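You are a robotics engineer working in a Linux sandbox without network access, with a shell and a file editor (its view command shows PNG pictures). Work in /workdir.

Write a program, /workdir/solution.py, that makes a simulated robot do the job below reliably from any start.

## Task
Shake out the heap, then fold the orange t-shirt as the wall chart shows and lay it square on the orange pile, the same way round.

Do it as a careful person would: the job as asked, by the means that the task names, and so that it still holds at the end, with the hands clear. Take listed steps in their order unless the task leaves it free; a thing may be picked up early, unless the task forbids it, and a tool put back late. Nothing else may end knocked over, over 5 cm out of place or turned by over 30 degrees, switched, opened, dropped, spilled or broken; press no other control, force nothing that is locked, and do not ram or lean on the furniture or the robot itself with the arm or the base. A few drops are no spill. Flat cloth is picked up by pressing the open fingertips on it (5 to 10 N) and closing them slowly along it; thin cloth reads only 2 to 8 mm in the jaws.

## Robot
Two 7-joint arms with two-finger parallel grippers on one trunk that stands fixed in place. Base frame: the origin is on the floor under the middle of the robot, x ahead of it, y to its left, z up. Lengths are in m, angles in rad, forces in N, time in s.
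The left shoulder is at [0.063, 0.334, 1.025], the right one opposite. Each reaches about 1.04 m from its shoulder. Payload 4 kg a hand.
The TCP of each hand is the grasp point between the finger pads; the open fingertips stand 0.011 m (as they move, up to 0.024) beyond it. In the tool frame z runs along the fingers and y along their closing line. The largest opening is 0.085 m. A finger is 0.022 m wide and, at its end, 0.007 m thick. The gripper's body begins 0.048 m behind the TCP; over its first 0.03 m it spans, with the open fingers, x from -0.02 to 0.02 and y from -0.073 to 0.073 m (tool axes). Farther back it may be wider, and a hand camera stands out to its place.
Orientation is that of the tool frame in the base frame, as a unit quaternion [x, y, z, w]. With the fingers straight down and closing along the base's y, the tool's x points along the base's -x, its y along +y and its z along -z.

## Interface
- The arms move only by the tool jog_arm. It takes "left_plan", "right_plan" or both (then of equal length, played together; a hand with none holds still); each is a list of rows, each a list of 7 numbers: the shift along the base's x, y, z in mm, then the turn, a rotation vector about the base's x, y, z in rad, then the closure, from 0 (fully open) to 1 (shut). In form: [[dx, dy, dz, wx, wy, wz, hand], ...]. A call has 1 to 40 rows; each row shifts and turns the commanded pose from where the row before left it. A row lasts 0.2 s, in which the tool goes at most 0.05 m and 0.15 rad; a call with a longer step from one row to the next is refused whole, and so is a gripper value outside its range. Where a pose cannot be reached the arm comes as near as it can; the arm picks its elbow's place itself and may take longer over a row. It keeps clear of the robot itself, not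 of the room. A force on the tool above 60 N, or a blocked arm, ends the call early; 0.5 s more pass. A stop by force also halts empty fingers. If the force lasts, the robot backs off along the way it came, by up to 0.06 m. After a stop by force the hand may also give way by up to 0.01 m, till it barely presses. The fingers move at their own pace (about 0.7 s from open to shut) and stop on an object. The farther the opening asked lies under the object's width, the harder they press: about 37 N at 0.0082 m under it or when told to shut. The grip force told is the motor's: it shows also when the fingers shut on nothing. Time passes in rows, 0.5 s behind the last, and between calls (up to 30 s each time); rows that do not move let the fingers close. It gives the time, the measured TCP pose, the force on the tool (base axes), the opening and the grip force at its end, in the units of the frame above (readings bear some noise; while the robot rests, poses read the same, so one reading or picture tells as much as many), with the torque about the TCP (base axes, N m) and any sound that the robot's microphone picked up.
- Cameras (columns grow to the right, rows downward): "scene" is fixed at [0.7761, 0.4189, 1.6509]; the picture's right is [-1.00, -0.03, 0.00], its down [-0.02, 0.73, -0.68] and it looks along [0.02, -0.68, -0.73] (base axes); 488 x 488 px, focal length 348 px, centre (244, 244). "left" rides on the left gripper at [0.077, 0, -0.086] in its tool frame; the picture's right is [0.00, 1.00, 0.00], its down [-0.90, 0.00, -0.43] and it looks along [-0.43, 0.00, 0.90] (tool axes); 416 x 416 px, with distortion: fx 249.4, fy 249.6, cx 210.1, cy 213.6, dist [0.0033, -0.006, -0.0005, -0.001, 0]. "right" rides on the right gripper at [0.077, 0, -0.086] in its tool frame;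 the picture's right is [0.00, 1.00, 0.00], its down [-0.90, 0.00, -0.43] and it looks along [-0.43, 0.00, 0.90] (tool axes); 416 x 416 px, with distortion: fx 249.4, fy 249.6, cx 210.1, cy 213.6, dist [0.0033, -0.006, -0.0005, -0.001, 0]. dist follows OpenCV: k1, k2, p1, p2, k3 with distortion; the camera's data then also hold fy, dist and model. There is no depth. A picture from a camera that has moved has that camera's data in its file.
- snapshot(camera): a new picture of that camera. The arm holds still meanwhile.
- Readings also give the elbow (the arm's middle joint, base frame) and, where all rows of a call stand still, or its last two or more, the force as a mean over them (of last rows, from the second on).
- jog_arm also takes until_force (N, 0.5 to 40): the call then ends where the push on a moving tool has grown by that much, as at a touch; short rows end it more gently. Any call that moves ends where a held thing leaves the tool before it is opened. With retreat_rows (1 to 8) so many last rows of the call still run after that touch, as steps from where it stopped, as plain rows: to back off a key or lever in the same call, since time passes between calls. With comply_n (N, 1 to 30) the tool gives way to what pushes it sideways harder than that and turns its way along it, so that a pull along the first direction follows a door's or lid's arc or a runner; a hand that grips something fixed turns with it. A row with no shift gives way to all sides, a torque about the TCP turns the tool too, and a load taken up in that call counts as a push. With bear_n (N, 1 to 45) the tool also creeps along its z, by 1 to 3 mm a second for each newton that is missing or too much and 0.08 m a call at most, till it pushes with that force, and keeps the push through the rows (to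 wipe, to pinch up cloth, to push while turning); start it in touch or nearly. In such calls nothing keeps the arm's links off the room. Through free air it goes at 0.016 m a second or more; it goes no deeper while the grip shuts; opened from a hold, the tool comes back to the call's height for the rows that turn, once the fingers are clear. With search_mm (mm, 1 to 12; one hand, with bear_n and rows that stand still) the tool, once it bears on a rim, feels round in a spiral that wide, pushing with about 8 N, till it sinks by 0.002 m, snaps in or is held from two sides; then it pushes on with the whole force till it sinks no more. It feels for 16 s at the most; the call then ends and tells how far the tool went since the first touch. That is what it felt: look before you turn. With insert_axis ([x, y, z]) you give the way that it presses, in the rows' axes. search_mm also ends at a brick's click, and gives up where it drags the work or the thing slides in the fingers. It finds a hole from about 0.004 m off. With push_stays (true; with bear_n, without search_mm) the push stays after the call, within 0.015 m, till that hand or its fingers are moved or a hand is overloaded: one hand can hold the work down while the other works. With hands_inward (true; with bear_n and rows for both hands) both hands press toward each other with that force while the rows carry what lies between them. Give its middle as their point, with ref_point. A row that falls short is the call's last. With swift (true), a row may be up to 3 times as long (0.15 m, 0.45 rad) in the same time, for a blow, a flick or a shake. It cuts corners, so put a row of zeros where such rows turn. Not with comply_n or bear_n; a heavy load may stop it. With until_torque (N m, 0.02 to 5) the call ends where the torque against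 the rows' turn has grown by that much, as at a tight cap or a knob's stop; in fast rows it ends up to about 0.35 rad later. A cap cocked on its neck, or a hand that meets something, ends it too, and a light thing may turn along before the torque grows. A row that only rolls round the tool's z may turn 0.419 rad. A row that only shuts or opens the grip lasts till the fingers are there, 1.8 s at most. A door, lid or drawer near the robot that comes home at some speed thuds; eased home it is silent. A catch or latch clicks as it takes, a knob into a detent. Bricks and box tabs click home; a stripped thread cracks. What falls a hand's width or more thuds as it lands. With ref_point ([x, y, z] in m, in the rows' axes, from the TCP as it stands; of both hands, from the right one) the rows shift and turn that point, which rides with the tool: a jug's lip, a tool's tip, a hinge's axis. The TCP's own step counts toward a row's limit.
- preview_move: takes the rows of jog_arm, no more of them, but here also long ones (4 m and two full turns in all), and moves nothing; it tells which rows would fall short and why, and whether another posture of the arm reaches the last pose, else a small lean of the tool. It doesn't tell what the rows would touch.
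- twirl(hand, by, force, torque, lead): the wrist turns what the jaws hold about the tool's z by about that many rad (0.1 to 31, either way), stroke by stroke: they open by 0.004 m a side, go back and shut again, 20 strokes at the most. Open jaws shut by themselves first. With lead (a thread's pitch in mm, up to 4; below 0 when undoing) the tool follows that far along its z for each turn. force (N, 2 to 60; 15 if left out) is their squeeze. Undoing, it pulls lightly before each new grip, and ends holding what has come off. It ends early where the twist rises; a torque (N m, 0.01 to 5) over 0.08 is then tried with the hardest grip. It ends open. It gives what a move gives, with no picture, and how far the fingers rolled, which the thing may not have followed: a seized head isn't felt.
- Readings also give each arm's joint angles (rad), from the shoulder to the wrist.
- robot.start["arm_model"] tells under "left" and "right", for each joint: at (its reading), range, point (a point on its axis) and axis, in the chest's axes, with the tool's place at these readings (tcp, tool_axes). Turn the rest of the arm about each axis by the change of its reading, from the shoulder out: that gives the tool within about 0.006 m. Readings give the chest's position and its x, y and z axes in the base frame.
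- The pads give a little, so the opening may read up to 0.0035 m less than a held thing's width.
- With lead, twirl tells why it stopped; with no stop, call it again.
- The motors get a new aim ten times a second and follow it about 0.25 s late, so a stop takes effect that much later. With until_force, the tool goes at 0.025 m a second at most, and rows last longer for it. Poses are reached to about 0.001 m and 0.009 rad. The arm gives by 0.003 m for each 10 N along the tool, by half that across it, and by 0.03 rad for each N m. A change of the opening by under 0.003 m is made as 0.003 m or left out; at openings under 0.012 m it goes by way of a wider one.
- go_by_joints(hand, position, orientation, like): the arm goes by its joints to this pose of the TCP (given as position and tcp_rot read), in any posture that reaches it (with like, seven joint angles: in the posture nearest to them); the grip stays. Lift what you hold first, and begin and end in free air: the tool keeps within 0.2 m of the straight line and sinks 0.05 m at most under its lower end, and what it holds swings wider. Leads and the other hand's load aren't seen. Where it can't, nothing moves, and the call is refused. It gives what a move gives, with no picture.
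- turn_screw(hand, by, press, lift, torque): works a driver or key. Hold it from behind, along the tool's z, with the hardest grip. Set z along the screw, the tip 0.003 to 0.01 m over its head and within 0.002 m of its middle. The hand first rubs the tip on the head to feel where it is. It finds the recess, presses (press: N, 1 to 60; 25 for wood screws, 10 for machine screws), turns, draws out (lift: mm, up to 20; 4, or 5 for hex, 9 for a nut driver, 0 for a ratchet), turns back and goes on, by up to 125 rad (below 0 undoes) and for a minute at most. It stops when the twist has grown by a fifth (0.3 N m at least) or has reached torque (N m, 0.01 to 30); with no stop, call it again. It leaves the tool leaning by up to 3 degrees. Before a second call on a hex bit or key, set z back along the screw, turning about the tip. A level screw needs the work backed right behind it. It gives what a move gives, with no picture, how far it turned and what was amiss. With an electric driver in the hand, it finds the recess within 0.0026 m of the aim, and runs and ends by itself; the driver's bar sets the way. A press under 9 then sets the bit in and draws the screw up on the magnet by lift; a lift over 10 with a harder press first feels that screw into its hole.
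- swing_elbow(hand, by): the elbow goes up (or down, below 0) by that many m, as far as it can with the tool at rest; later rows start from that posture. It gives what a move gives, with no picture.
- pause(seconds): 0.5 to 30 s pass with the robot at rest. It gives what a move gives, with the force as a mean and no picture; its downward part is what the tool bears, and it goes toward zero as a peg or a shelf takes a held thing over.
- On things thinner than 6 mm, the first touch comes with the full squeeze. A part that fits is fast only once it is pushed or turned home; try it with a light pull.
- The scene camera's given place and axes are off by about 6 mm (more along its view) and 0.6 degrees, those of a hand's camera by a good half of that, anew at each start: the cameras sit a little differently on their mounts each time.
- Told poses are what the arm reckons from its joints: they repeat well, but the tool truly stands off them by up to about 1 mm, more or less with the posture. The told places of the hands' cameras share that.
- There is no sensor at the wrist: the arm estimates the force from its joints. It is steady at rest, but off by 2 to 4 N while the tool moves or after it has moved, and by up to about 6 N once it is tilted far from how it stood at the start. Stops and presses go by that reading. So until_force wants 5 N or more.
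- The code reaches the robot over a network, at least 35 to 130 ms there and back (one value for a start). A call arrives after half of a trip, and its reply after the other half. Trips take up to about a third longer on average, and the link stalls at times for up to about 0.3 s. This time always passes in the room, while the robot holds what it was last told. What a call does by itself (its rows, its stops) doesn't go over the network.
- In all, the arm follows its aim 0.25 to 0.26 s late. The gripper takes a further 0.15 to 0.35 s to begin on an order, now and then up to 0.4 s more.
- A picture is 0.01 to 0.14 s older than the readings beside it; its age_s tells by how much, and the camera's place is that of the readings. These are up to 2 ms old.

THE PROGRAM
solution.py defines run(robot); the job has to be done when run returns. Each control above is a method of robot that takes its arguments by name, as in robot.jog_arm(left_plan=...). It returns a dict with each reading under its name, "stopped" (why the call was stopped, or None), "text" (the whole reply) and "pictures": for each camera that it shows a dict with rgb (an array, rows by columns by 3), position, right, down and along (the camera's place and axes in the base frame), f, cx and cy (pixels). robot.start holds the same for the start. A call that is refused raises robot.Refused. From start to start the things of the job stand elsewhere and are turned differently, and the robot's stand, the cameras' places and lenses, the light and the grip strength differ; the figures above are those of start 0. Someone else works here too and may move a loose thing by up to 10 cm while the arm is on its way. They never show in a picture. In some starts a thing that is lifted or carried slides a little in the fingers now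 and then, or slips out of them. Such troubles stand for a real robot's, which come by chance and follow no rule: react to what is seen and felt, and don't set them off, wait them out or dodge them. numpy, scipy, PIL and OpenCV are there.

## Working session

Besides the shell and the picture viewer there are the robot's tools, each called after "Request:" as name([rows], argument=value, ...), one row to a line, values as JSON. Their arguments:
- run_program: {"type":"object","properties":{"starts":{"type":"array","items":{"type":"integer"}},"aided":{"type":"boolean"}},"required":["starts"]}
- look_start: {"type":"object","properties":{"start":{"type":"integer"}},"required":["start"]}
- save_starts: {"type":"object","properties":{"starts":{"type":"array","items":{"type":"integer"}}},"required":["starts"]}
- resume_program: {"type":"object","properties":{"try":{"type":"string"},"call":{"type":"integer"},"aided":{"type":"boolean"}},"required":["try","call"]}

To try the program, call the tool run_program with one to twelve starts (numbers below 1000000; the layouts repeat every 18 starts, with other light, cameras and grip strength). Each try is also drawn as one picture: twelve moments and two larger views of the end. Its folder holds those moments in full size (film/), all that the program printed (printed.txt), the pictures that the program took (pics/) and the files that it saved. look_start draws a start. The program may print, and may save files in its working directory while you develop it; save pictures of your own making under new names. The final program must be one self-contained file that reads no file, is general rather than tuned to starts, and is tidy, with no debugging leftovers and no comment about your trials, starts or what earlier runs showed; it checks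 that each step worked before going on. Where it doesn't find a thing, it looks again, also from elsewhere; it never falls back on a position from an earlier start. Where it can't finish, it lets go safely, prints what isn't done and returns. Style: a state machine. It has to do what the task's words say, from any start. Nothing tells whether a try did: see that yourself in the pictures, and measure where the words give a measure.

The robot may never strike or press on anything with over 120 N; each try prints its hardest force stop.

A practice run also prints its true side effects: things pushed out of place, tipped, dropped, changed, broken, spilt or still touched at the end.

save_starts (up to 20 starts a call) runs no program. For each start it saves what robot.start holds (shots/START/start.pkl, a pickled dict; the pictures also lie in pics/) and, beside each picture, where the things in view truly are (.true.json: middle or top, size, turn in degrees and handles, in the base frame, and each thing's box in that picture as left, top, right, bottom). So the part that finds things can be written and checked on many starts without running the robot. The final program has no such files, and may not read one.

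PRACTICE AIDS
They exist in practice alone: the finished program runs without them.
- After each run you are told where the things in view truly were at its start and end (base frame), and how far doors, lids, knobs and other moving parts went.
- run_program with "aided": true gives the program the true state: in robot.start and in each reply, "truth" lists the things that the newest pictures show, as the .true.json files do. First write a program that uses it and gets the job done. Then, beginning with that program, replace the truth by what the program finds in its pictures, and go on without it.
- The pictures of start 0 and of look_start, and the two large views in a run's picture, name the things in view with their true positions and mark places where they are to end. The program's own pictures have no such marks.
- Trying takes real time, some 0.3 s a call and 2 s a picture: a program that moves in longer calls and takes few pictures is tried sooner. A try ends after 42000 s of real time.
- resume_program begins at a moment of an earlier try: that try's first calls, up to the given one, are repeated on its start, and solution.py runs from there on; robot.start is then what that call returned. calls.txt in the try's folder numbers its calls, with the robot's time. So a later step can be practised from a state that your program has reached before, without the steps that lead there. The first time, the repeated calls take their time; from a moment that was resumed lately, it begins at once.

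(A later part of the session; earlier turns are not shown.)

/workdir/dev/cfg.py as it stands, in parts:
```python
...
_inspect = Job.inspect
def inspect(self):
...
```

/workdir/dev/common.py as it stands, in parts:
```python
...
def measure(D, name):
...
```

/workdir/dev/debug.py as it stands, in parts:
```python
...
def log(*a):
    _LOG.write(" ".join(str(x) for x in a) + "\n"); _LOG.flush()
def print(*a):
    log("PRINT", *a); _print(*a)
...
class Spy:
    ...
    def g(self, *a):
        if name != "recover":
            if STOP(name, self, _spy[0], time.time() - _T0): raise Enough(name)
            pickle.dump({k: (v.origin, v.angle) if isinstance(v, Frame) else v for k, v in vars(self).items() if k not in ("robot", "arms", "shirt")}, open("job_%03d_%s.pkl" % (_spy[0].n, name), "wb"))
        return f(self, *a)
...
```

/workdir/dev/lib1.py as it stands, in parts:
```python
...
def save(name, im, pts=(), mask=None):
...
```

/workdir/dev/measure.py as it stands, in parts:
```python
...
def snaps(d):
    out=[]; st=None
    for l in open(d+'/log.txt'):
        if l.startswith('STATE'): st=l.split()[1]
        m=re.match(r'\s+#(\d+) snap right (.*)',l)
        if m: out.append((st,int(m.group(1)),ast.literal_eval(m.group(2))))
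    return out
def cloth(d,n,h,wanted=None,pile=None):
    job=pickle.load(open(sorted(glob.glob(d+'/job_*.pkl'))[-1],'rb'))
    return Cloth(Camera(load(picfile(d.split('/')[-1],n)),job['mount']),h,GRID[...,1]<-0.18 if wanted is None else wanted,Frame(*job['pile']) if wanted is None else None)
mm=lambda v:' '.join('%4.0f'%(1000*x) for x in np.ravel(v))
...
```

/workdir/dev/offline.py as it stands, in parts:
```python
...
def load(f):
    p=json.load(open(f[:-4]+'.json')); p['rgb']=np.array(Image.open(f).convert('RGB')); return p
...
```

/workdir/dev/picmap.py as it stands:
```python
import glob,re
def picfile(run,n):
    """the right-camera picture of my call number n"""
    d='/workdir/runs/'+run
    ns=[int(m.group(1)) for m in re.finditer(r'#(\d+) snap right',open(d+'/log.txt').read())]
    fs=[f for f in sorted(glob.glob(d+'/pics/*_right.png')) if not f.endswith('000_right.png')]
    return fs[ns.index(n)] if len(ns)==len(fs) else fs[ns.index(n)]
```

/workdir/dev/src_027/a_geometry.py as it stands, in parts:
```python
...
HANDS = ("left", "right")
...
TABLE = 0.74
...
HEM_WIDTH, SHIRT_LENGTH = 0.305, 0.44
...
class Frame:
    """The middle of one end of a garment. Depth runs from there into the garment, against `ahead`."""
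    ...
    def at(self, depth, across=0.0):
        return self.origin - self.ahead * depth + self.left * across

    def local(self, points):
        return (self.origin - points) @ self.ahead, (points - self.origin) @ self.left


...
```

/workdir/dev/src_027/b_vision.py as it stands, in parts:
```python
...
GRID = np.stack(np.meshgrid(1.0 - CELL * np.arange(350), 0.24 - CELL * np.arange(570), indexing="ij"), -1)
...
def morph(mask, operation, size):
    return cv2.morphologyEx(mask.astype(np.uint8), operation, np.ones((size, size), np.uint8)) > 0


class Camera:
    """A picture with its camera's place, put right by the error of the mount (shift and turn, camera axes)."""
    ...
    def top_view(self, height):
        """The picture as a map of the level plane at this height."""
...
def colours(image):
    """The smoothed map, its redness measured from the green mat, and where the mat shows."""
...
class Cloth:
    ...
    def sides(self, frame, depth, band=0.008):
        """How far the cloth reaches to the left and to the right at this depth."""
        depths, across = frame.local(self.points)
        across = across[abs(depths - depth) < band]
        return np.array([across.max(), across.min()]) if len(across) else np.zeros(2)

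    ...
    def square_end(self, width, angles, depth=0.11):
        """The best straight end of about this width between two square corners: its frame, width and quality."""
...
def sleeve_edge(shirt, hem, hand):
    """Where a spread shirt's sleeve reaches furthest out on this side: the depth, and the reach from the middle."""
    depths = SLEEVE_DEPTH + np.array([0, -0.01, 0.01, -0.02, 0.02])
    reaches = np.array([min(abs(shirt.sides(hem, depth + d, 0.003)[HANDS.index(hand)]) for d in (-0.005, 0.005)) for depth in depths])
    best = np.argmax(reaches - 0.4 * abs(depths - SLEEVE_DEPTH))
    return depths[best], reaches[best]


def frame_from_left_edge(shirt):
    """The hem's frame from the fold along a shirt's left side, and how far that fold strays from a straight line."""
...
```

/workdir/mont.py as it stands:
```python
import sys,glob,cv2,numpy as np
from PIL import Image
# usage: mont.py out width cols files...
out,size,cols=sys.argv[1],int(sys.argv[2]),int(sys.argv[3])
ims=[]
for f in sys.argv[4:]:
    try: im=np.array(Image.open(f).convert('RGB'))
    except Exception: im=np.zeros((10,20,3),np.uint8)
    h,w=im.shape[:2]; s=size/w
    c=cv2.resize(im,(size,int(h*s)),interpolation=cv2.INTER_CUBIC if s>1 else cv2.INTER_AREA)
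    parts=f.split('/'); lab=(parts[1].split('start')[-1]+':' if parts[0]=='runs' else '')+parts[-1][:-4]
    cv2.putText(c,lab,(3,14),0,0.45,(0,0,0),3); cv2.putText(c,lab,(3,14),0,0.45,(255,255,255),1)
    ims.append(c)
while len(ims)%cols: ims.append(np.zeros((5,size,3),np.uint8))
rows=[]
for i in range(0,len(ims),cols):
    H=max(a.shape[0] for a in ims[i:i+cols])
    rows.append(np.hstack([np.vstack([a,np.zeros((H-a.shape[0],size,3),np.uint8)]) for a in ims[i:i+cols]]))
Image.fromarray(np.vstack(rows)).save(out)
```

Request:
run_program(starts=[109,111,121,108,110,112,113,114,115,116,117,118], aided=true)

```text
start 109: the program ran to its end; ended at 885 s after 312 calls; force stops 0; side effects: none; picture: runs/028_start109/film.png
truly, at the start (base frame, m): orange t-shirt middle [0.521, -0.337, 0.775], its own corners (two of the hem, then the upper outer ends) [[0.528, -0.293, 0.741], [0.548, -0.343, 0.742], [0.531, -0.452, 0.741], [0.463, -0.297, 0.741]], the middle of its top edge [0.521, -0.366, 0.796], 18% lying open; folded orange t-shirt middle [0.701, 0.025, 0.771], turned -87.0 degrees; folded orange t-shirt middle [0.712, 0.031, 0.75], turned -89.0 degrees
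truly, at the end (base frame, m): orange t-shirt middle [0.694, 0.031, 0.795], its own corners (two of the hem, then the upper outer ends) [[0.799, 0.108, 0.791], [0.799, 0.0, 0.796], [0.721, 0.023, 0.795], [0.751, 0.072, 0.796]], the middle of its top edge [0.8, 0.038, 0.792], 26% lying open; folded orange t-shirt middle [0.701, 0.026, 0.771], turned -87.0 degrees; folded orange t-shirt middle [0.712, 0.031, 0.75], turned -89.0 degrees
The shirt lies folded on the pile.

start 111: the program ran to its end; ended at 591 s after 215 calls; force stops 0; side effects: none; picture: runs/028_start111/film.png
truly, at the start (base frame, m): orange t-shirt middle [0.521, -0.337, 0.775], its own corners (two of the hem, then the upper outer ends) [[0.528, -0.293, 0.741], [0.548, -0.343, 0.742], [0.531, -0.453, 0.741], [0.463, -0.297, 0.741]], the middle of its top edge [0.52, -0.367, 0.796], 18% lying open; folded orange t-shirt middle [0.607, -0.037, 0.771], turned -89.0 degrees; folded orange t-shirt middle [0.617, -0.033, 0.75], turned -92.0 degrees; pumpkin lid middle [0.686, -0.865, 0.777], turned -90.0 degrees
truly, at the end (base frame, m): orange t-shirt middle [0.478, -0.419, 0.754], its own corners (two of the hem, then the upper outer ends) [[0.511, -0.212, 0.742], [0.535, -0.259, 0.742], [0.564, -0.496, 0.752], [0.582, -0.491, 0.746]], the middle of its top edge [0.45, -0.589, 0.786], 37% lying open; folded orange t-shirt middle [0.607, -0.037, 0.771], turned -89.0 degrees; folded orange t-shirt middle [0.617, -0.033, 0.75], turned -92.0 degrees
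dev stop before shake_out

start 121: the program ran to its end; ended at 554 s after 192 calls; force stops 0; side effects: none; picture: runs/028_start121/film.png
truly, at the start (base frame, m): orange t-shirt middle [0.521, -0.337, 0.775], its own corners (two of the hem, then the upper outer ends) [[0.528, -0.293, 0.741], [0.548, -0.343, 0.742], [0.531, -0.453, 0.741], [0.463, -0.297, 0.741]], the middle of its top edge [0.52, -0.367, 0.796], 18% lying open; folded orange t-shirt middle [0.66, -0.031, 0.771], turned -115.0 degrees; folded orange t-shirt middle [0.669, -0.026, 0.75], turned -117.0 degrees; pumpkin lid middle [0.686, -0.865, 0.777], turned -90.0 degrees
truly, at the end (base frame, m): orange t-shirt middle [0.493, -0.406, 0.751], its own corners (two of the hem, then the upper outer ends) [[0.642, -0.251, 0.753], [0.628, -0.542, 0.742], [0.46, -0.628, 0.749], [0.44, -0.182, 0.742]], the middle of its top edge [0.504, -0.409, 0.746], 52% lying open
dev stop before swap_sleeves

start 108: the program ran to its end; ended at 467 s after 172 calls; force stops 0; side effects: none; picture: runs/028_start108/film.png
truly, at the start (base frame, m): orange t-shirt middle [0.524, -0.341, 0.772], its own corners (two of the hem, then the upper outer ends) [[0.445, -0.345, 0.741], [0.517, -0.336, 0.741], [0.573, -0.439, 0.741], [0.469, -0.264, 0.741]], the middle of its top edge [0.608, -0.363, 0.745], 21% lying open; folded orange t-shirt middle [0.617, 0.025, 0.771], turned -84.0 degrees; folded orange t-shirt middle [0.629, 0.033, 0.75], turned -87.0 degrees
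truly, at the end (base frame, m): orange t-shirt middle [0.612, 0.029, 0.795], its own corners (two of the hem, then the upper outer ends) [[0.708, 0.114, 0.786], [0.721, -0.007, 0.79], [0.629, 0.041, 0.796], [0.674, 0.052, 0.798]], the middle of its top edge [0.719, 0.016, 0.784], 27% lying open; folded orange t-shirt middle [0.617, 0.025, 0.771], turned -84.0 degrees; folded orange t-shirt middle [0.629, 0.033, 0.75], turned -87.0 degrees
The shirt lies folded on the pile.

start 110: the program ran to its end; ended at 480 s after 173 calls; force stops 0; side effects: none; picture: runs/028_start110/film.png
truly, at the start (base frame, m): orange t-shirt middle [0.524, -0.341, 0.772], its own corners (two of the hem, then the upper outer ends) [[0.445, -0.345, 0.741], [0.517, -0.336, 0.741], [0.573, -0.439, 0.741], [0.469, -0.264, 0.741]], the middle of its top edge [0.608, -0.363, 0.745], 21% lying open; folded orange t-shirt middle [0.581, -0.001, 0.771], turned -86.0 degrees; folded orange t-shirt middle [0.593, 0.005, 0.75], turned -89.0 degrees
truly, at the end (base frame, m): orange t-shirt middle [0.575, -0.004, 0.794], its own corners (two of the hem, then the upper outer ends) [[0.682, 0.078, 0.793], [0.69, -0.04, 0.794], [0.595, -0.003, 0.786], [0.595, -0.044, 0.803]], the middle of its top edge [0.673, -0.015, 0.788], 27% lying open; folded orange t-shirt middle [0.581, -0.001, 0.771], turned -86.0 degrees; folded orange t-shirt middle [0.593, 0.005, 0.75], turned -89.0 degrees
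The shirt lies folded on the pile.

start 112: the program ran to its end; ended at 534 s after 194 calls; force stops 0; side effects: none; picture: runs/028_start112/film.png
truly, at the start (base frame, m): orange t-shirt middle [0.518, -0.359, 0.772], its own corners (two of the hem, then the upper outer ends) [[0.597, -0.354, 0.741], [0.525, -0.363, 0.741], [0.469, -0.261, 0.741], [0.573, -0.436, 0.741]], the middle of its top edge [0.434, -0.337, 0.745], 20% lying open; folded orange t-shirt middle [0.695, -0.03, 0.771], turned -64.0 degrees; folded orange t-shirt middle [0.702, -0.025, 0.75], turned -66.0 degrees
truly, at the end (base frame, m): orange t-shirt middle [0.679, -0.029, 0.794], its own corners (two of the hem, then the upper outer ends) [[0.752, 0.078, 0.79], [0.803, -0.013, 0.791], [0.694, -0.019, 0.793], [0.699, 0.036, 0.789]], the middle of its top edge [0.78, 0.005, 0.791], 27% lying open; folded orange t-shirt middle [0.695, -0.03, 0.771], turned -64.0 degrees; folded orange t-shirt middle [0.702, -0.025, 0.75], turned -66.0 degrees
The shirt lies folded on the pile.

start 113: the program ran to its end; ended at 538 s after 195 calls; force stops 0; side effects: none; picture: runs/028_start113/film.png
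truly, at the start (base frame, m): orange t-shirt middle [0.521, -0.363, 0.775], its own corners (two of the hem, then the upper outer ends) [[0.514, -0.407, 0.741], [0.494, -0.357, 0.742], [0.512, -0.247, 0.741], [0.579, -0.402, 0.741]], the middle of its top edge [0.522, -0.333, 0.797], 18% lying open; folded orange t-shirt middle [0.659, -0.035, 0.771], turned -66.0 degrees; folded orange t-shirt middle [0.667, -0.028, 0.75], turned -69.0 degrees
truly, at the end (base frame, m): orange t-shirt middle [0.655, -0.031, 0.794], its own corners (two of the hem, then the upper outer ends) [[0.715, 0.104, 0.783], [0.748, -0.021, 0.789], [0.681, -0.01, 0.791], [0.696, -0.026, 0.799]], the middle of its top edge [0.763, -0.007, 0.783], 28% lying open; folded orange t-shirt middle [0.659, -0.035, 0.771], turned -66.0 degrees; folded orange t-shirt middle [0.667, -0.028, 0.75], turned -69.0 degrees
The shirt lies folded on the pile.

start 114: the program ran to its end; ended at 582 s after 211 calls; force stops 0; side effects: none; picture: runs/028_start114/film.png
truly, at the start (base frame, m): orange t-shirt middle [0.524, -0.341, 0.772], its own corners (two of the hem, then the upper outer ends) [[0.445, -0.345, 0.741], [0.517, -0.336, 0.741], [0.574, -0.439, 0.741], [0.469, -0.264, 0.741]], the middle of its top edge [0.608, -0.363, 0.745], 21% lying open; folded orange t-shirt middle [0.61, -0.014, 0.771], turned -74.0 degrees; folded orange t-shirt middle [0.619, -0.002, 0.75], turned -77.0 degrees; pumpkin lid middle [0.687, -0.865, 0.777], turned -90.0 degrees
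truly, at the end (base frame, m): orange t-shirt middle [0.603, -0.007, 0.794], its own corners (two of the hem, then the upper outer ends) [[0.684, 0.094, 0.797], [0.714, -0.014, 0.789], [0.618, 0.002, 0.792], [0.648, 0.012, 0.794]], the middle of its top edge [0.712, 0.011, 0.783], 28% lying open; folded orange t-shirt middle [0.61, -0.014, 0.771], turned -74.0 degrees; folded orange t-shirt middle [0.619, -0.002, 0.75], turned -77.0 degrees
The shirt lies folded on the pile.

start 115: the program ran to its end; ended at 550 s after 194 calls; force stops 0; side effects: none; picture: runs/028_start115/film.png
truly, at the start (base frame, m): orange t-shirt middle [0.518, -0.359, 0.772], its own corners (two of the hem, then the upper outer ends) [[0.597, -0.354, 0.741], [0.525, -0.363, 0.741], [0.469, -0.261, 0.741], [0.573, -0.436, 0.741]], the middle of its top edge [0.434, -0.337, 0.745], 20% lying open; folded orange t-shirt middle [0.615, -0.006, 0.771], turned -101.0 degrees; folded orange t-shirt middle [0.625, -0.008, 0.75], turned -103.0 degrees
truly, at the end (base frame, m): orange t-shirt middle [0.617, -0.002, 0.794], its own corners (two of the hem, then the upper outer ends) [[0.732, 0.038, 0.789], [0.71, -0.062, 0.79], [0.643, 0.001, 0.793], [0.682, 0.014, 0.796]], the middle of its top edge [0.718, -0.034, 0.794], 27% lying open; folded orange t-shirt middle [0.615, -0.006, 0.771], turned -101.0 degrees; folded orange t-shirt middle [0.625, -0.008, 0.75], turned -103.0 degrees
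The shirt lies folded on the pile.

start 116: the program ran to its end; ended at 569 s after 203 calls; force stops 0; side effects: none; picture: runs/028_start116/film.png
truly, at the start (base frame, m): orange t-shirt middle [0.521, -0.363, 0.775], its own corners (two of the hem, then the upper outer ends) [[0.514, -0.407, 0.741], [0.494, -0.357, 0.742], [0.512, -0.247, 0.741], [0.579, -0.403, 0.741]], the middle of its top edge [0.522, -0.334, 0.797], 18% lying open; folded orange t-shirt middle [0.632, -0.044, 0.771], turned -101.0 degrees; folded orange t-shirt middle [0.642, -0.046, 0.75], turned -104.0 degrees
truly, at the end (base frame, m): orange t-shirt middle [0.5, -0.44, 0.754], its own corners (two of the hem, then the upper outer ends) [[0.448, -0.187, 0.742], [0.596, -0.353, 0.743], [0.546, -0.547, 0.767], [0.621, -0.411, 0.748]], the middle of its top edge [0.519, -0.588, 0.751], 40% lying open
dev stop before open_up

start 117: the program ran to its end; ended at 623 s after 221 calls; force stops 0; side effects: none; picture: runs/028_start117/film.png
truly, at the start (base frame, m): orange t-shirt middle [0.518, -0.359, 0.772], its own corners (two of the hem, then the upper outer ends) [[0.597, -0.354, 0.741], [0.525, -0.363, 0.741], [0.469, -0.261, 0.741], [0.573, -0.436, 0.741]], the middle of its top edge [0.434, -0.337, 0.745], 20% lying open; folded orange t-shirt middle [0.631, -0.025, 0.771], turned -107.0 degrees; folded orange t-shirt middle [0.641, -0.023, 0.75], turned -110.0 degrees
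truly, at the end (base frame, m): orange t-shirt middle [0.5, -0.458, 0.757], its own corners (two of the hem, then the upper outer ends) [[0.438, -0.257, 0.754], [0.617, -0.421, 0.742], [0.54, -0.45, 0.759], [0.644, -0.447, 0.741]], the middle of its top edge [0.548, -0.503, 0.743], 34% lying open; folded orange t-shirt middle [0.631, -0.025, 0.771], turned -107.0 degrees; folded orange t-shirt middle [0.641, -0.023, 0.75], turned -110.0 degrees
dev stop before shake_out

start 118: the program ran to its end; ended at 530 s after 192 calls; force stops 0; side effects: none; picture: runs/028_start118/film.png
truly, at the start (base frame, m): orange t-shirt middle [0.521, -0.363, 0.775], its own corners (two of the hem, then the upper outer ends) [[0.514, -0.407, 0.741], [0.494, -0.357, 0.742], [0.512, -0.247, 0.741], [0.579, -0.402, 0.741]], the middle of its top edge [0.522, -0.333, 0.797], 18% lying open; folded orange t-shirt middle [0.628, -0.032, 0.771], turned -110.0 degrees; folded orange t-shirt middle [0.637, -0.029, 0.75], turned -112.0 degrees
truly, at the end (base frame, m): orange t-shirt middle [0.624, -0.029, 0.795], its own corners (two of the hem, then the upper outer ends) [[0.744, 0.004, 0.787], [0.712, -0.107, 0.787], [0.649, -0.03, 0.794], [0.661, -0.057, 0.796]], the middle of its top edge [0.72, -0.093, 0.788], 28% lying open; folded orange t-shirt middle [0.627, -0.032, 0.771], turned -110.0 degrees; folded orange t-shirt middle [0.637, -0.029, 0.75], turned -112.0 degrees
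The shirt lies folded on the pile.
```

```bash
cd /workdir; cat > summ.sh <<'E'
#!/bin/bash
# summ.sh RUN : states, inspection numbers and upsets of each try
for d in $(ls -d runs/$1_* | awk -F start '{print $2" "$0}' | sort -n | cut -d' ' -f2); do
echo -n "${d##*start}: "; grep -E '^STATE' $d/log.txt | awk '{printf "%s ", $2}' | sed 's/survey //; s/shake_out/SH/g; s/open_up assess/o/g; s/swap_sleeves/swap/g; s/spread assess/sp/g; s/fold_left/L/g; s/slide_over/s/g; s/fold_right/R/g; s/fold_hem/H/g; s/turn_over/T/g; s/inspect inspect/I/g; s/inspect/I/g'
grep "= inspect.*beyond" $d/log.txt | grep -oE "(beyond|offset|turn)=[^ ]*" | tr '\n' ' '; echo
grep -E "^PRINT [a-z_ ]+:" $d/log.txt | cut -c1-130; grep "      !" $d/log.txt | grep -v "force on the tool changed\|held thing left" | cut -c1-190
done
E
chmod +x summ.sh; ./summ.sh 028; python3 ends.py m.png 028
```

```text
108: SH o sp swap o sp L s s R H T I beyond=0.011 offset=[-0.004,-0.005] turn=-0.043 
109: SH o sp L s s R H T I take_off o o SH o o sp L s s R H T I beyond=-0.001 offset=[0.005,-0.009] turn=-0.081 beyond=0.005 offset=[0.001,0.001] turn=-0.012 
110: SH o sp swap o sp L s s R H T I beyond=0.004 offset=[0.003,-0.011] turn=-0.041 
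111: SH o o sp L s s R H T I take_off o o o beyond=0.006 offset=[-0.005,-0.009] turn=-0.028 
112: SH o o sp swap o sp L s s R H T I beyond=0.006 offset=[0.012,-0.008] turn=0.001 
      ! REFUSED go_by_joints it found no way there; nothing moved
      ! right hand out of reach, approached as far as the arm can: row 17 (row 17: joint 4 at its end (1 is at the shoulder); short by 0.015 m and 0.07 rad)
113: SH o o sp swap o sp L s s R H T I beyond=0.011 offset=[-0.007,-0.008] turn=-0.025 
      ! REFUSED go_by_joints it found no way there; nothing moved
      ! right hand out of reach, approached as far as the arm can: row 18 (row 18: the arm is stretched; short by 0.017 m and 0.07 rad)
114: SH o o o sp swap o sp L s s R H T I beyond=0.009 offset=[-0.001,-0.0] turn=0.004 
      ! REFUSED go_by_joints it found no way there; nothing moved
115: SH o o sp swap o sp L s s R H T I beyond=0.007 offset=[-0.007,-0.001] turn=-0.057 
116: SH o sp swap o sp L s s R H T I take_off o beyond=0.016 offset=[-0.011,-0.016] turn=-0.036 
117: SH o o sp swap o sp L s s R H T I take_off o beyond=0.009 offset=[-0.006,-0.021] turn=-0.055 
      ! REFUSED go_by_joints it found no way there; nothing moved
118: SH o o sp swap o sp L s s R H T I beyond=0.014 offset=[-0.002,-0.014] turn=-0.042 
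121: SH o sp L s s R SH o swap o swap o swap o 
```

View /workdir/m.png

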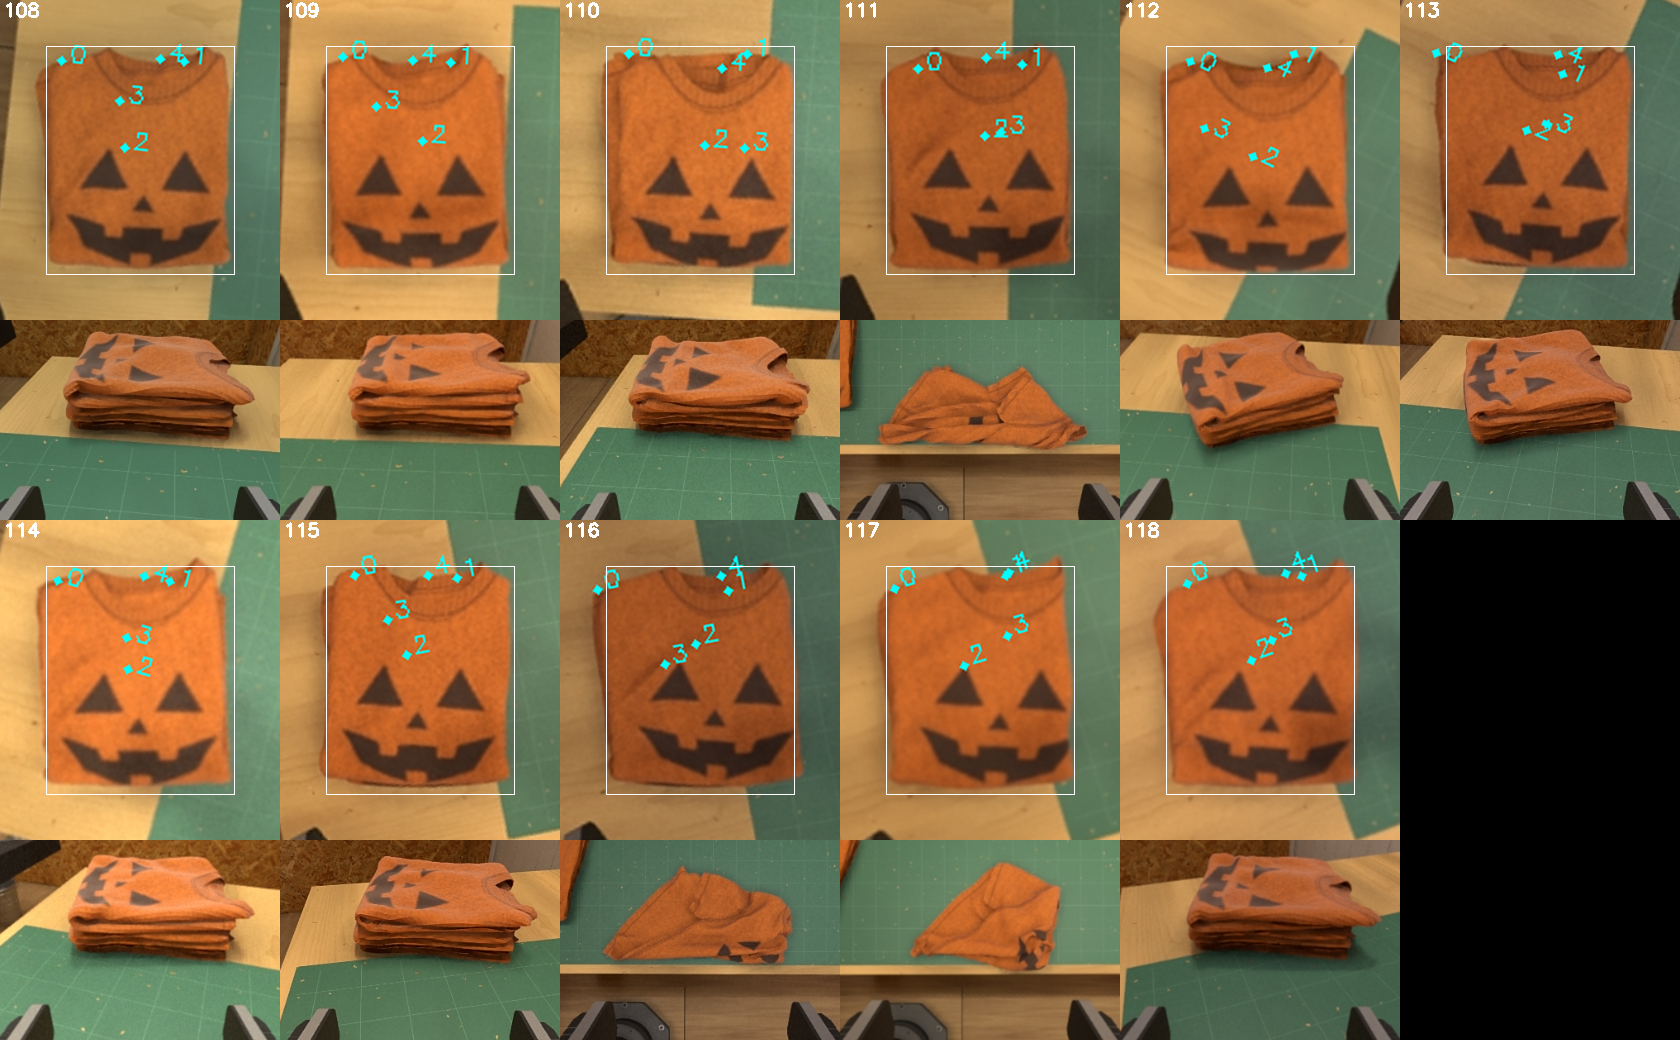

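```bash
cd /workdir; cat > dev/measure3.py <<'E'
exec(open('/workdir/dev/measure.py').read().split("if __name__")[0])
# every attempt: left fold in the spread frame, strip, neck through the steps
for d in sorted(glob.glob('/workdir/runs/%s_*'%sys.argv[1]),key=lambda d:int(d.split('start')[1])):
    S=snaps(d); ks=[i for i,s in enumerate(S) if s[0]=='fold_left']+[len(S)]
    pile=Frame(*pickle.load(open(sorted(glob.glob(d+'/job_*.pkl'))[-1],'rb'))['pile'])
    for k0,k1 in zip(ks,ks[1:]):
        T=S[k0:k1]; g=lambda n:[s for s in T if s[0]==n]
        if not g('fold_hem'): continue
        neck=lambda f,s:f.local(np.array(s[2]['neck'][:2]))[1]
        c=cloth(d,T[0][1],TABLE+.004); hem,w,q=c.square_end(HEM_WIDTH,np.arange(-.1,.11,.05)); D=(.025,.2,.35)
        line='%4s reach%s mid%s n%s'%(d.split('start')[1],mm([sleeve_edge(c,hem,h)[1] for h in HANDS]),mm([c.sides(hem,x).mean() for x in (.12,.21)]),mm(neck(hem,T[0])))
        s=g('slide_over'); c=cloth(d,s[0][1],TABLE+.006); line+=' | L%s n%s'%(mm([c.sides(hem,x)[0] for x in D]),mm(neck(hem,s[0])))
        c=cloth(d,s[-1][1],TABLE+.006); h,_=frame_from_left_edge(c); line+=' | slid R%s n%s'%(mm([c.sides(h,x)[1] for x in (.025,.2)]),mm(neck(h,s[-1])))
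        c=cloth(d,g('fold_hem')[0][1],TABLE+.008); h,_=frame_from_left_edge(c); line+=' | W%s n%s'%(mm([np.ptp(c.sides(h,x)) for x in D]),mm(neck(h,g('fold_hem')[0])))
        if g('inspect'): line+=' | end n%s t%s'%(mm(neck(pile,g('inspect')[0])),mm(g('inspect')[0][2]['top_z']-.782))
        print(line)
E
python3 dev/measure3.py 028; python3 dev/measure3.py 026; python3 mont.py m.png 420 4 $(ls runs/028_start121/v*.png | tail -12)
```

```text
 108 reach 188  229 mid  -1   -3 n -18 | L  82   88   87 n -18 | slid R-164 -162 n -20 | W 162  168  172 n -21 | end n -20 t  35
 109 reach 176  223 mid  -2   -4 n  -4 | L  86   87   84 n  -9 | slid R-161 -161 n  -5 | W 170  172  174 n  -5 | end n -11 t  36
 109 reach 197  201 mid   0    1 n   7 | L  86   90   85 n   5 | slid R-162 -156 n   5 | W 168  170  166 n   5 | end n   8 t  34
 110 reach 226  196 mid  -0    0 n  -9 | L  84   85   86 n -10 | slid R-157 -154 n  -8 | W 166  168  170 n -10 | end n -20 t  33
 111 reach 214  212 mid  -1   -2 n   0 | L  84   89   94 n  -3 | slid R-152 -159 n -12 | W 168  170  176 n -12 | end n  -6 t  33
 112 reach 176  247 mid  -3   -6 n -15 | L  84   92   91 n -16 | slid R-164 -165 n -21 | W 166  175  175 n -20 | end n  -8 t  32
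 113 reach 218  236 mid  -3   -6 n -16 | L  89   91   87 n -16 | slid R-172 -169 n -23 | W 168  178  176 n -22 | end n -17 t  34
 114 reach 214  244 mid  -1   -5 n -21 | L  86   88   87 n -21 | slid R-167 -166 n -22 | W 174  178  180 n -23 | end n  -5 t  34
 115 reach 187  209 mid   0   -1 n  -7 | L  84   87   84 n -10 | slid R-161 -158 n -10 | W 174  178  176 n -10 | end n  -8 t  35
 116 reach 192  193 mid  -2   -5 n -16 | L  90   95  100 n -16 | slid R-167 -172 n -32 | W 183  183  187 n -29 | end n -20 t  37
 117 reach 221  223 mid  -5   -9 n -22 | L  84   90   91 n -22 | slid R-161 -166 n -28 | W 170  175  177 n -28 | end n -28 t  35
 118 reach 214  238 mid  -1   -3 n -16 | L  82   91  103 n -15 | slid R-161 -169 n -29 | W 172  178  186 n -29 | end n -26 t  35
  55 reach 181  220 mid  -3   -4 n  -3 | L  72   83   81 n  -4 | slid R-138 -148 n  -3 | W 166  176  170 n  -1 | end n  -8 t  37
  57 reach 208  229 mid  -1   -4 n  -4 | L  66   74   76 n  -4 | slid R-140 -145 n   4 | W 162  170  170 n   3 | end n -17 t  34
  71 reach 179  232 mid  -1   -3 n  -3 | L  73   78   78 n  -6 | slid R-144 -149 n   4 | W 159  166  165 n   4 | end n -17 t  38
  73 reach 198  206 mid   0    6 n  17 | L  71   83   77 n  13 | slid R-149 -139 n  16 | W 160  170  170 n  15 | end n  -7 t  40
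  75 reach 215  220 mid   1    2 n   3 | L  73   79   78 n   3 | slid R-148 -144 n   9 | W 154  170  168 n   8 | end n -18 t  36
  85 reach 197  235 mid  -2   -4 n  -8 | L  72   81   80 n  -8 | slid R-150 -153 n  -2 | W 159  172  169 n  -2 | end n -17 t  37
  89 reach 184  214 mid  -1   -2 n  -0 | L  65   76   80 n   1 | slid R-143 -148 n   5 | W 163  175  175 n   5 | end n  -4 t  36
  93 reach 217  189 mid  -0    1 n   7 | L  71   77   73 n   6 | slid R-147 -143 n  14 | W 160  172  172 n  13 | end n   3 t  36
 103 reach 205  228 mid   0   -0 n   3 | L  66   75   75 n   3 | slid R-135 -142 n  12 | W 164  169  164 n  12 | end n -15 t  41
```

View /workdir/m.png

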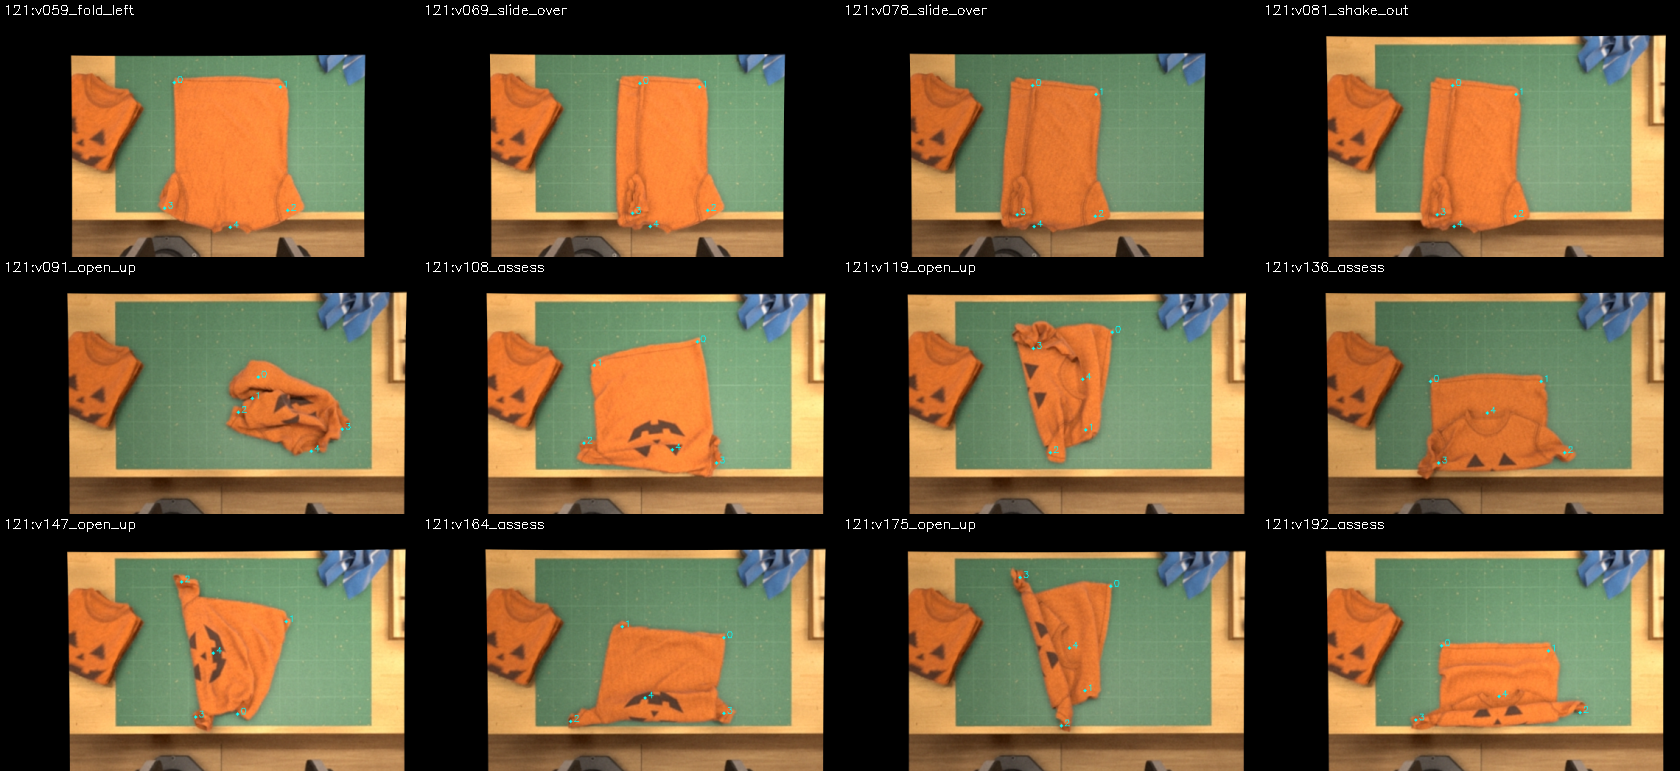

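```bash
cd /workdir && cat > dev/t5.py <<'E'
exec(open('/workdir/dev/measure.py').read().split("if __name__")[0])
R=[];ims=[]
for d in sorted(glob.glob('/workdir/runs/02[2568]_*')):
    for s in snaps(d):
        if s[0]!='fold_left': continue
        c=cloth(d,s[1],TABLE+.004); hem,w,q=c.square_end(HEM_WIDTH,np.arange(-.1,.11,.05))
        n=hem.local(np.array(s[2]['neck'][:2]))
        D=np.linspace(.03,.22,9); p=np.polyfit(D,[c.sides(hem,x,.004).mean() for x in D],1)
        smooth,red,_=colours(c.image); o=morph((red>0.8)&(smooth[...,0]>45),cv2.MORPH_OPEN,3); de,ac=hem.local(GRID)
        o&=(de>.3)&(de<.47)&(abs(ac)<.2); k,lab=cv2.connectedComponents(np.uint8(o)); o=lab==np.bincount(lab[o&c.mask]).argmax()
        x=GRID[...,0]; near=x[o].min(); 
        est=[np.mean([ac[o&(x<near+t)].min(),ac[o&(x<near+t)].max()]) for t in (.015,.025)]
        R.append([n[1],np.polyval(p,.41),.41*np.tan(hem.angle),*est,near,np.polyval(p,.125)])
        im=c.image.copy(); im[o&(x<near+.02)]=(255,255,255); ims.append(im[270:335,250:380])
R=np.array(R)*1e3; print(len(R),'neck',R[:,0].mean().round(1),R[:,0].std().round(1))
for k,nm in ((1,'sides'),(2,'base x'),(3,'tips15'),(4,'tips25')): e=R[:,k]-R[:,0]; print(nm,e.mean().round(1),e.std().round(1),abs(e).max().round(0))
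X=np.c_[R[:,1],R[:,2],np.ones(len(R))]; b=np.linalg.lstsq(X,R[:,0],rcond=None)[0]; print(b.round(2),(X@b-R[:,0]).std().round(1)); print(R[:,5].round(0))
while len(ims)%8: ims.append(ims[0]*0)
Image.fromarray(cv2.resize(np.vstack([np.hstack(ims[i:i+8]) for i in range(0,len(ims),8)]),None,fx=1.5,fy=1.5)).save('/workdir/m.png')
E
python3 dev/t5.py
cat > dev/height.py <<'E'
exec(open('/workdir/dev/measure.py').read().split("if __name__")[0])
import matplotlib; 
ims=[]; Z=np.arange(.775,.83,.001)
for d in sorted(glob.glob('/workdir/runs/%s_*'%sys.argv[1]),key=lambda d:int(d.split('start')[1])):
    S=snaps(d); ks=[i for i,s in enumerate(S) if s[0]=='inspect']
    if len(ks)<5: continue
    job=pickle.load(open(sorted(glob.glob(d+'/job_*_inspect.pkl'))[0],'rb')); pile=Frame(*job['pile'])
    cams=[Camera(load(picfile(d.split('/')[-1],S[k][1])),job['mount']) for k in ks[1:5]]
    G0=GRID; GRID=pile.at(np.arange(-20,250)[:,None,None]*.001,np.arange(115,-115,-1)[None,:,None]*.001); cost=[]
    for z in Z:
        V=[]
        for c in cams:
            g=np.log(c.top_view(z).astype(np.float32).sum(-1)+10); g=cv2.GaussianBlur(g,(0,0),.8)-cv2.GaussianBlur(g,(0,0),3); V.append(g/np.sqrt(cv2.GaussianBlur(g*g,(0,0),4)+1e-5))
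        V=np.array(V); cost.append(cv2.GaussianBlur(V.var(0),(0,0),5))
    H=(Z[np.argmin(cost,0)]-.782)*1e3; top=cams[0].top_view(.808); GRID=G0
    core=H[40:235,40:190]; print(d.split('start')[1],'median %.0f p5 %.0f p99 %.0f true top %.0f'%(np.median(core),*np.percentile(core,(5,99)),S[ks[0]][2]['top_z']*1e3-782))
    im=cv2.applyColorMap(np.uint8(np.clip(H/42,0,1)*255),cv2.COLORMAP_JET)[...,::-1].copy(); cv2.putText(im,d.split('start')[1],(3,16),0,.6,(255,255,255),2); ims.append(im)
while len(ims)%6: ims.append(ims[0]*0)
Image.fromarray(np.vstack([np.hstack(ims[i:i+6]) for i in range(0,len(ims),6)])).save('/workdir/m2.png')
E
sed -i '/import matplotlib/d' dev/height.py; python3 dev/height.py 028
```

```text
46 neck -4.9 10.7
sides 0.4 6.6 20.0
base x -7.5 13.4 43.0
tips15 -16.0 8.4 50.0
tips25 -11.3 9.3 29.0
[ 1.08 -0.17 -2.17] 6.4
[360. 362. 364. 360. 364. 360. 360. 364. 360. 364. 364. 362. 362. 368.
 372. 366. 368. 366. 370. 366. 362. 364. 364. 358. 362. 366. 364. 364.
 364. 366. 362. 364. 366. 360. 366. 364. 366. 360. 364. 364. 362. 364.
 358. 364. 358. 368.]
108 median 24 p5 17 p99 33 true top 35
109 median 26 p5 20 p99 36 true top 36
110 median 24 p5 19 p99 31 true top 33
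111 median 24 p5 17 p99 33 true top 33
112 median 26 p5 19 p99 42 true top 32
113 median 25 p5 19 p99 33 true top 34
114 median 23 p5 17 p99 33 true top 34
115 median 24 p5 17 p99 34 true top 35
116 median 28 p5 19 p99 38 true top 37
117 median 23 p5 16 p99 33 true top 35
118 median 24 p5 17 p99 34 true top 35
```

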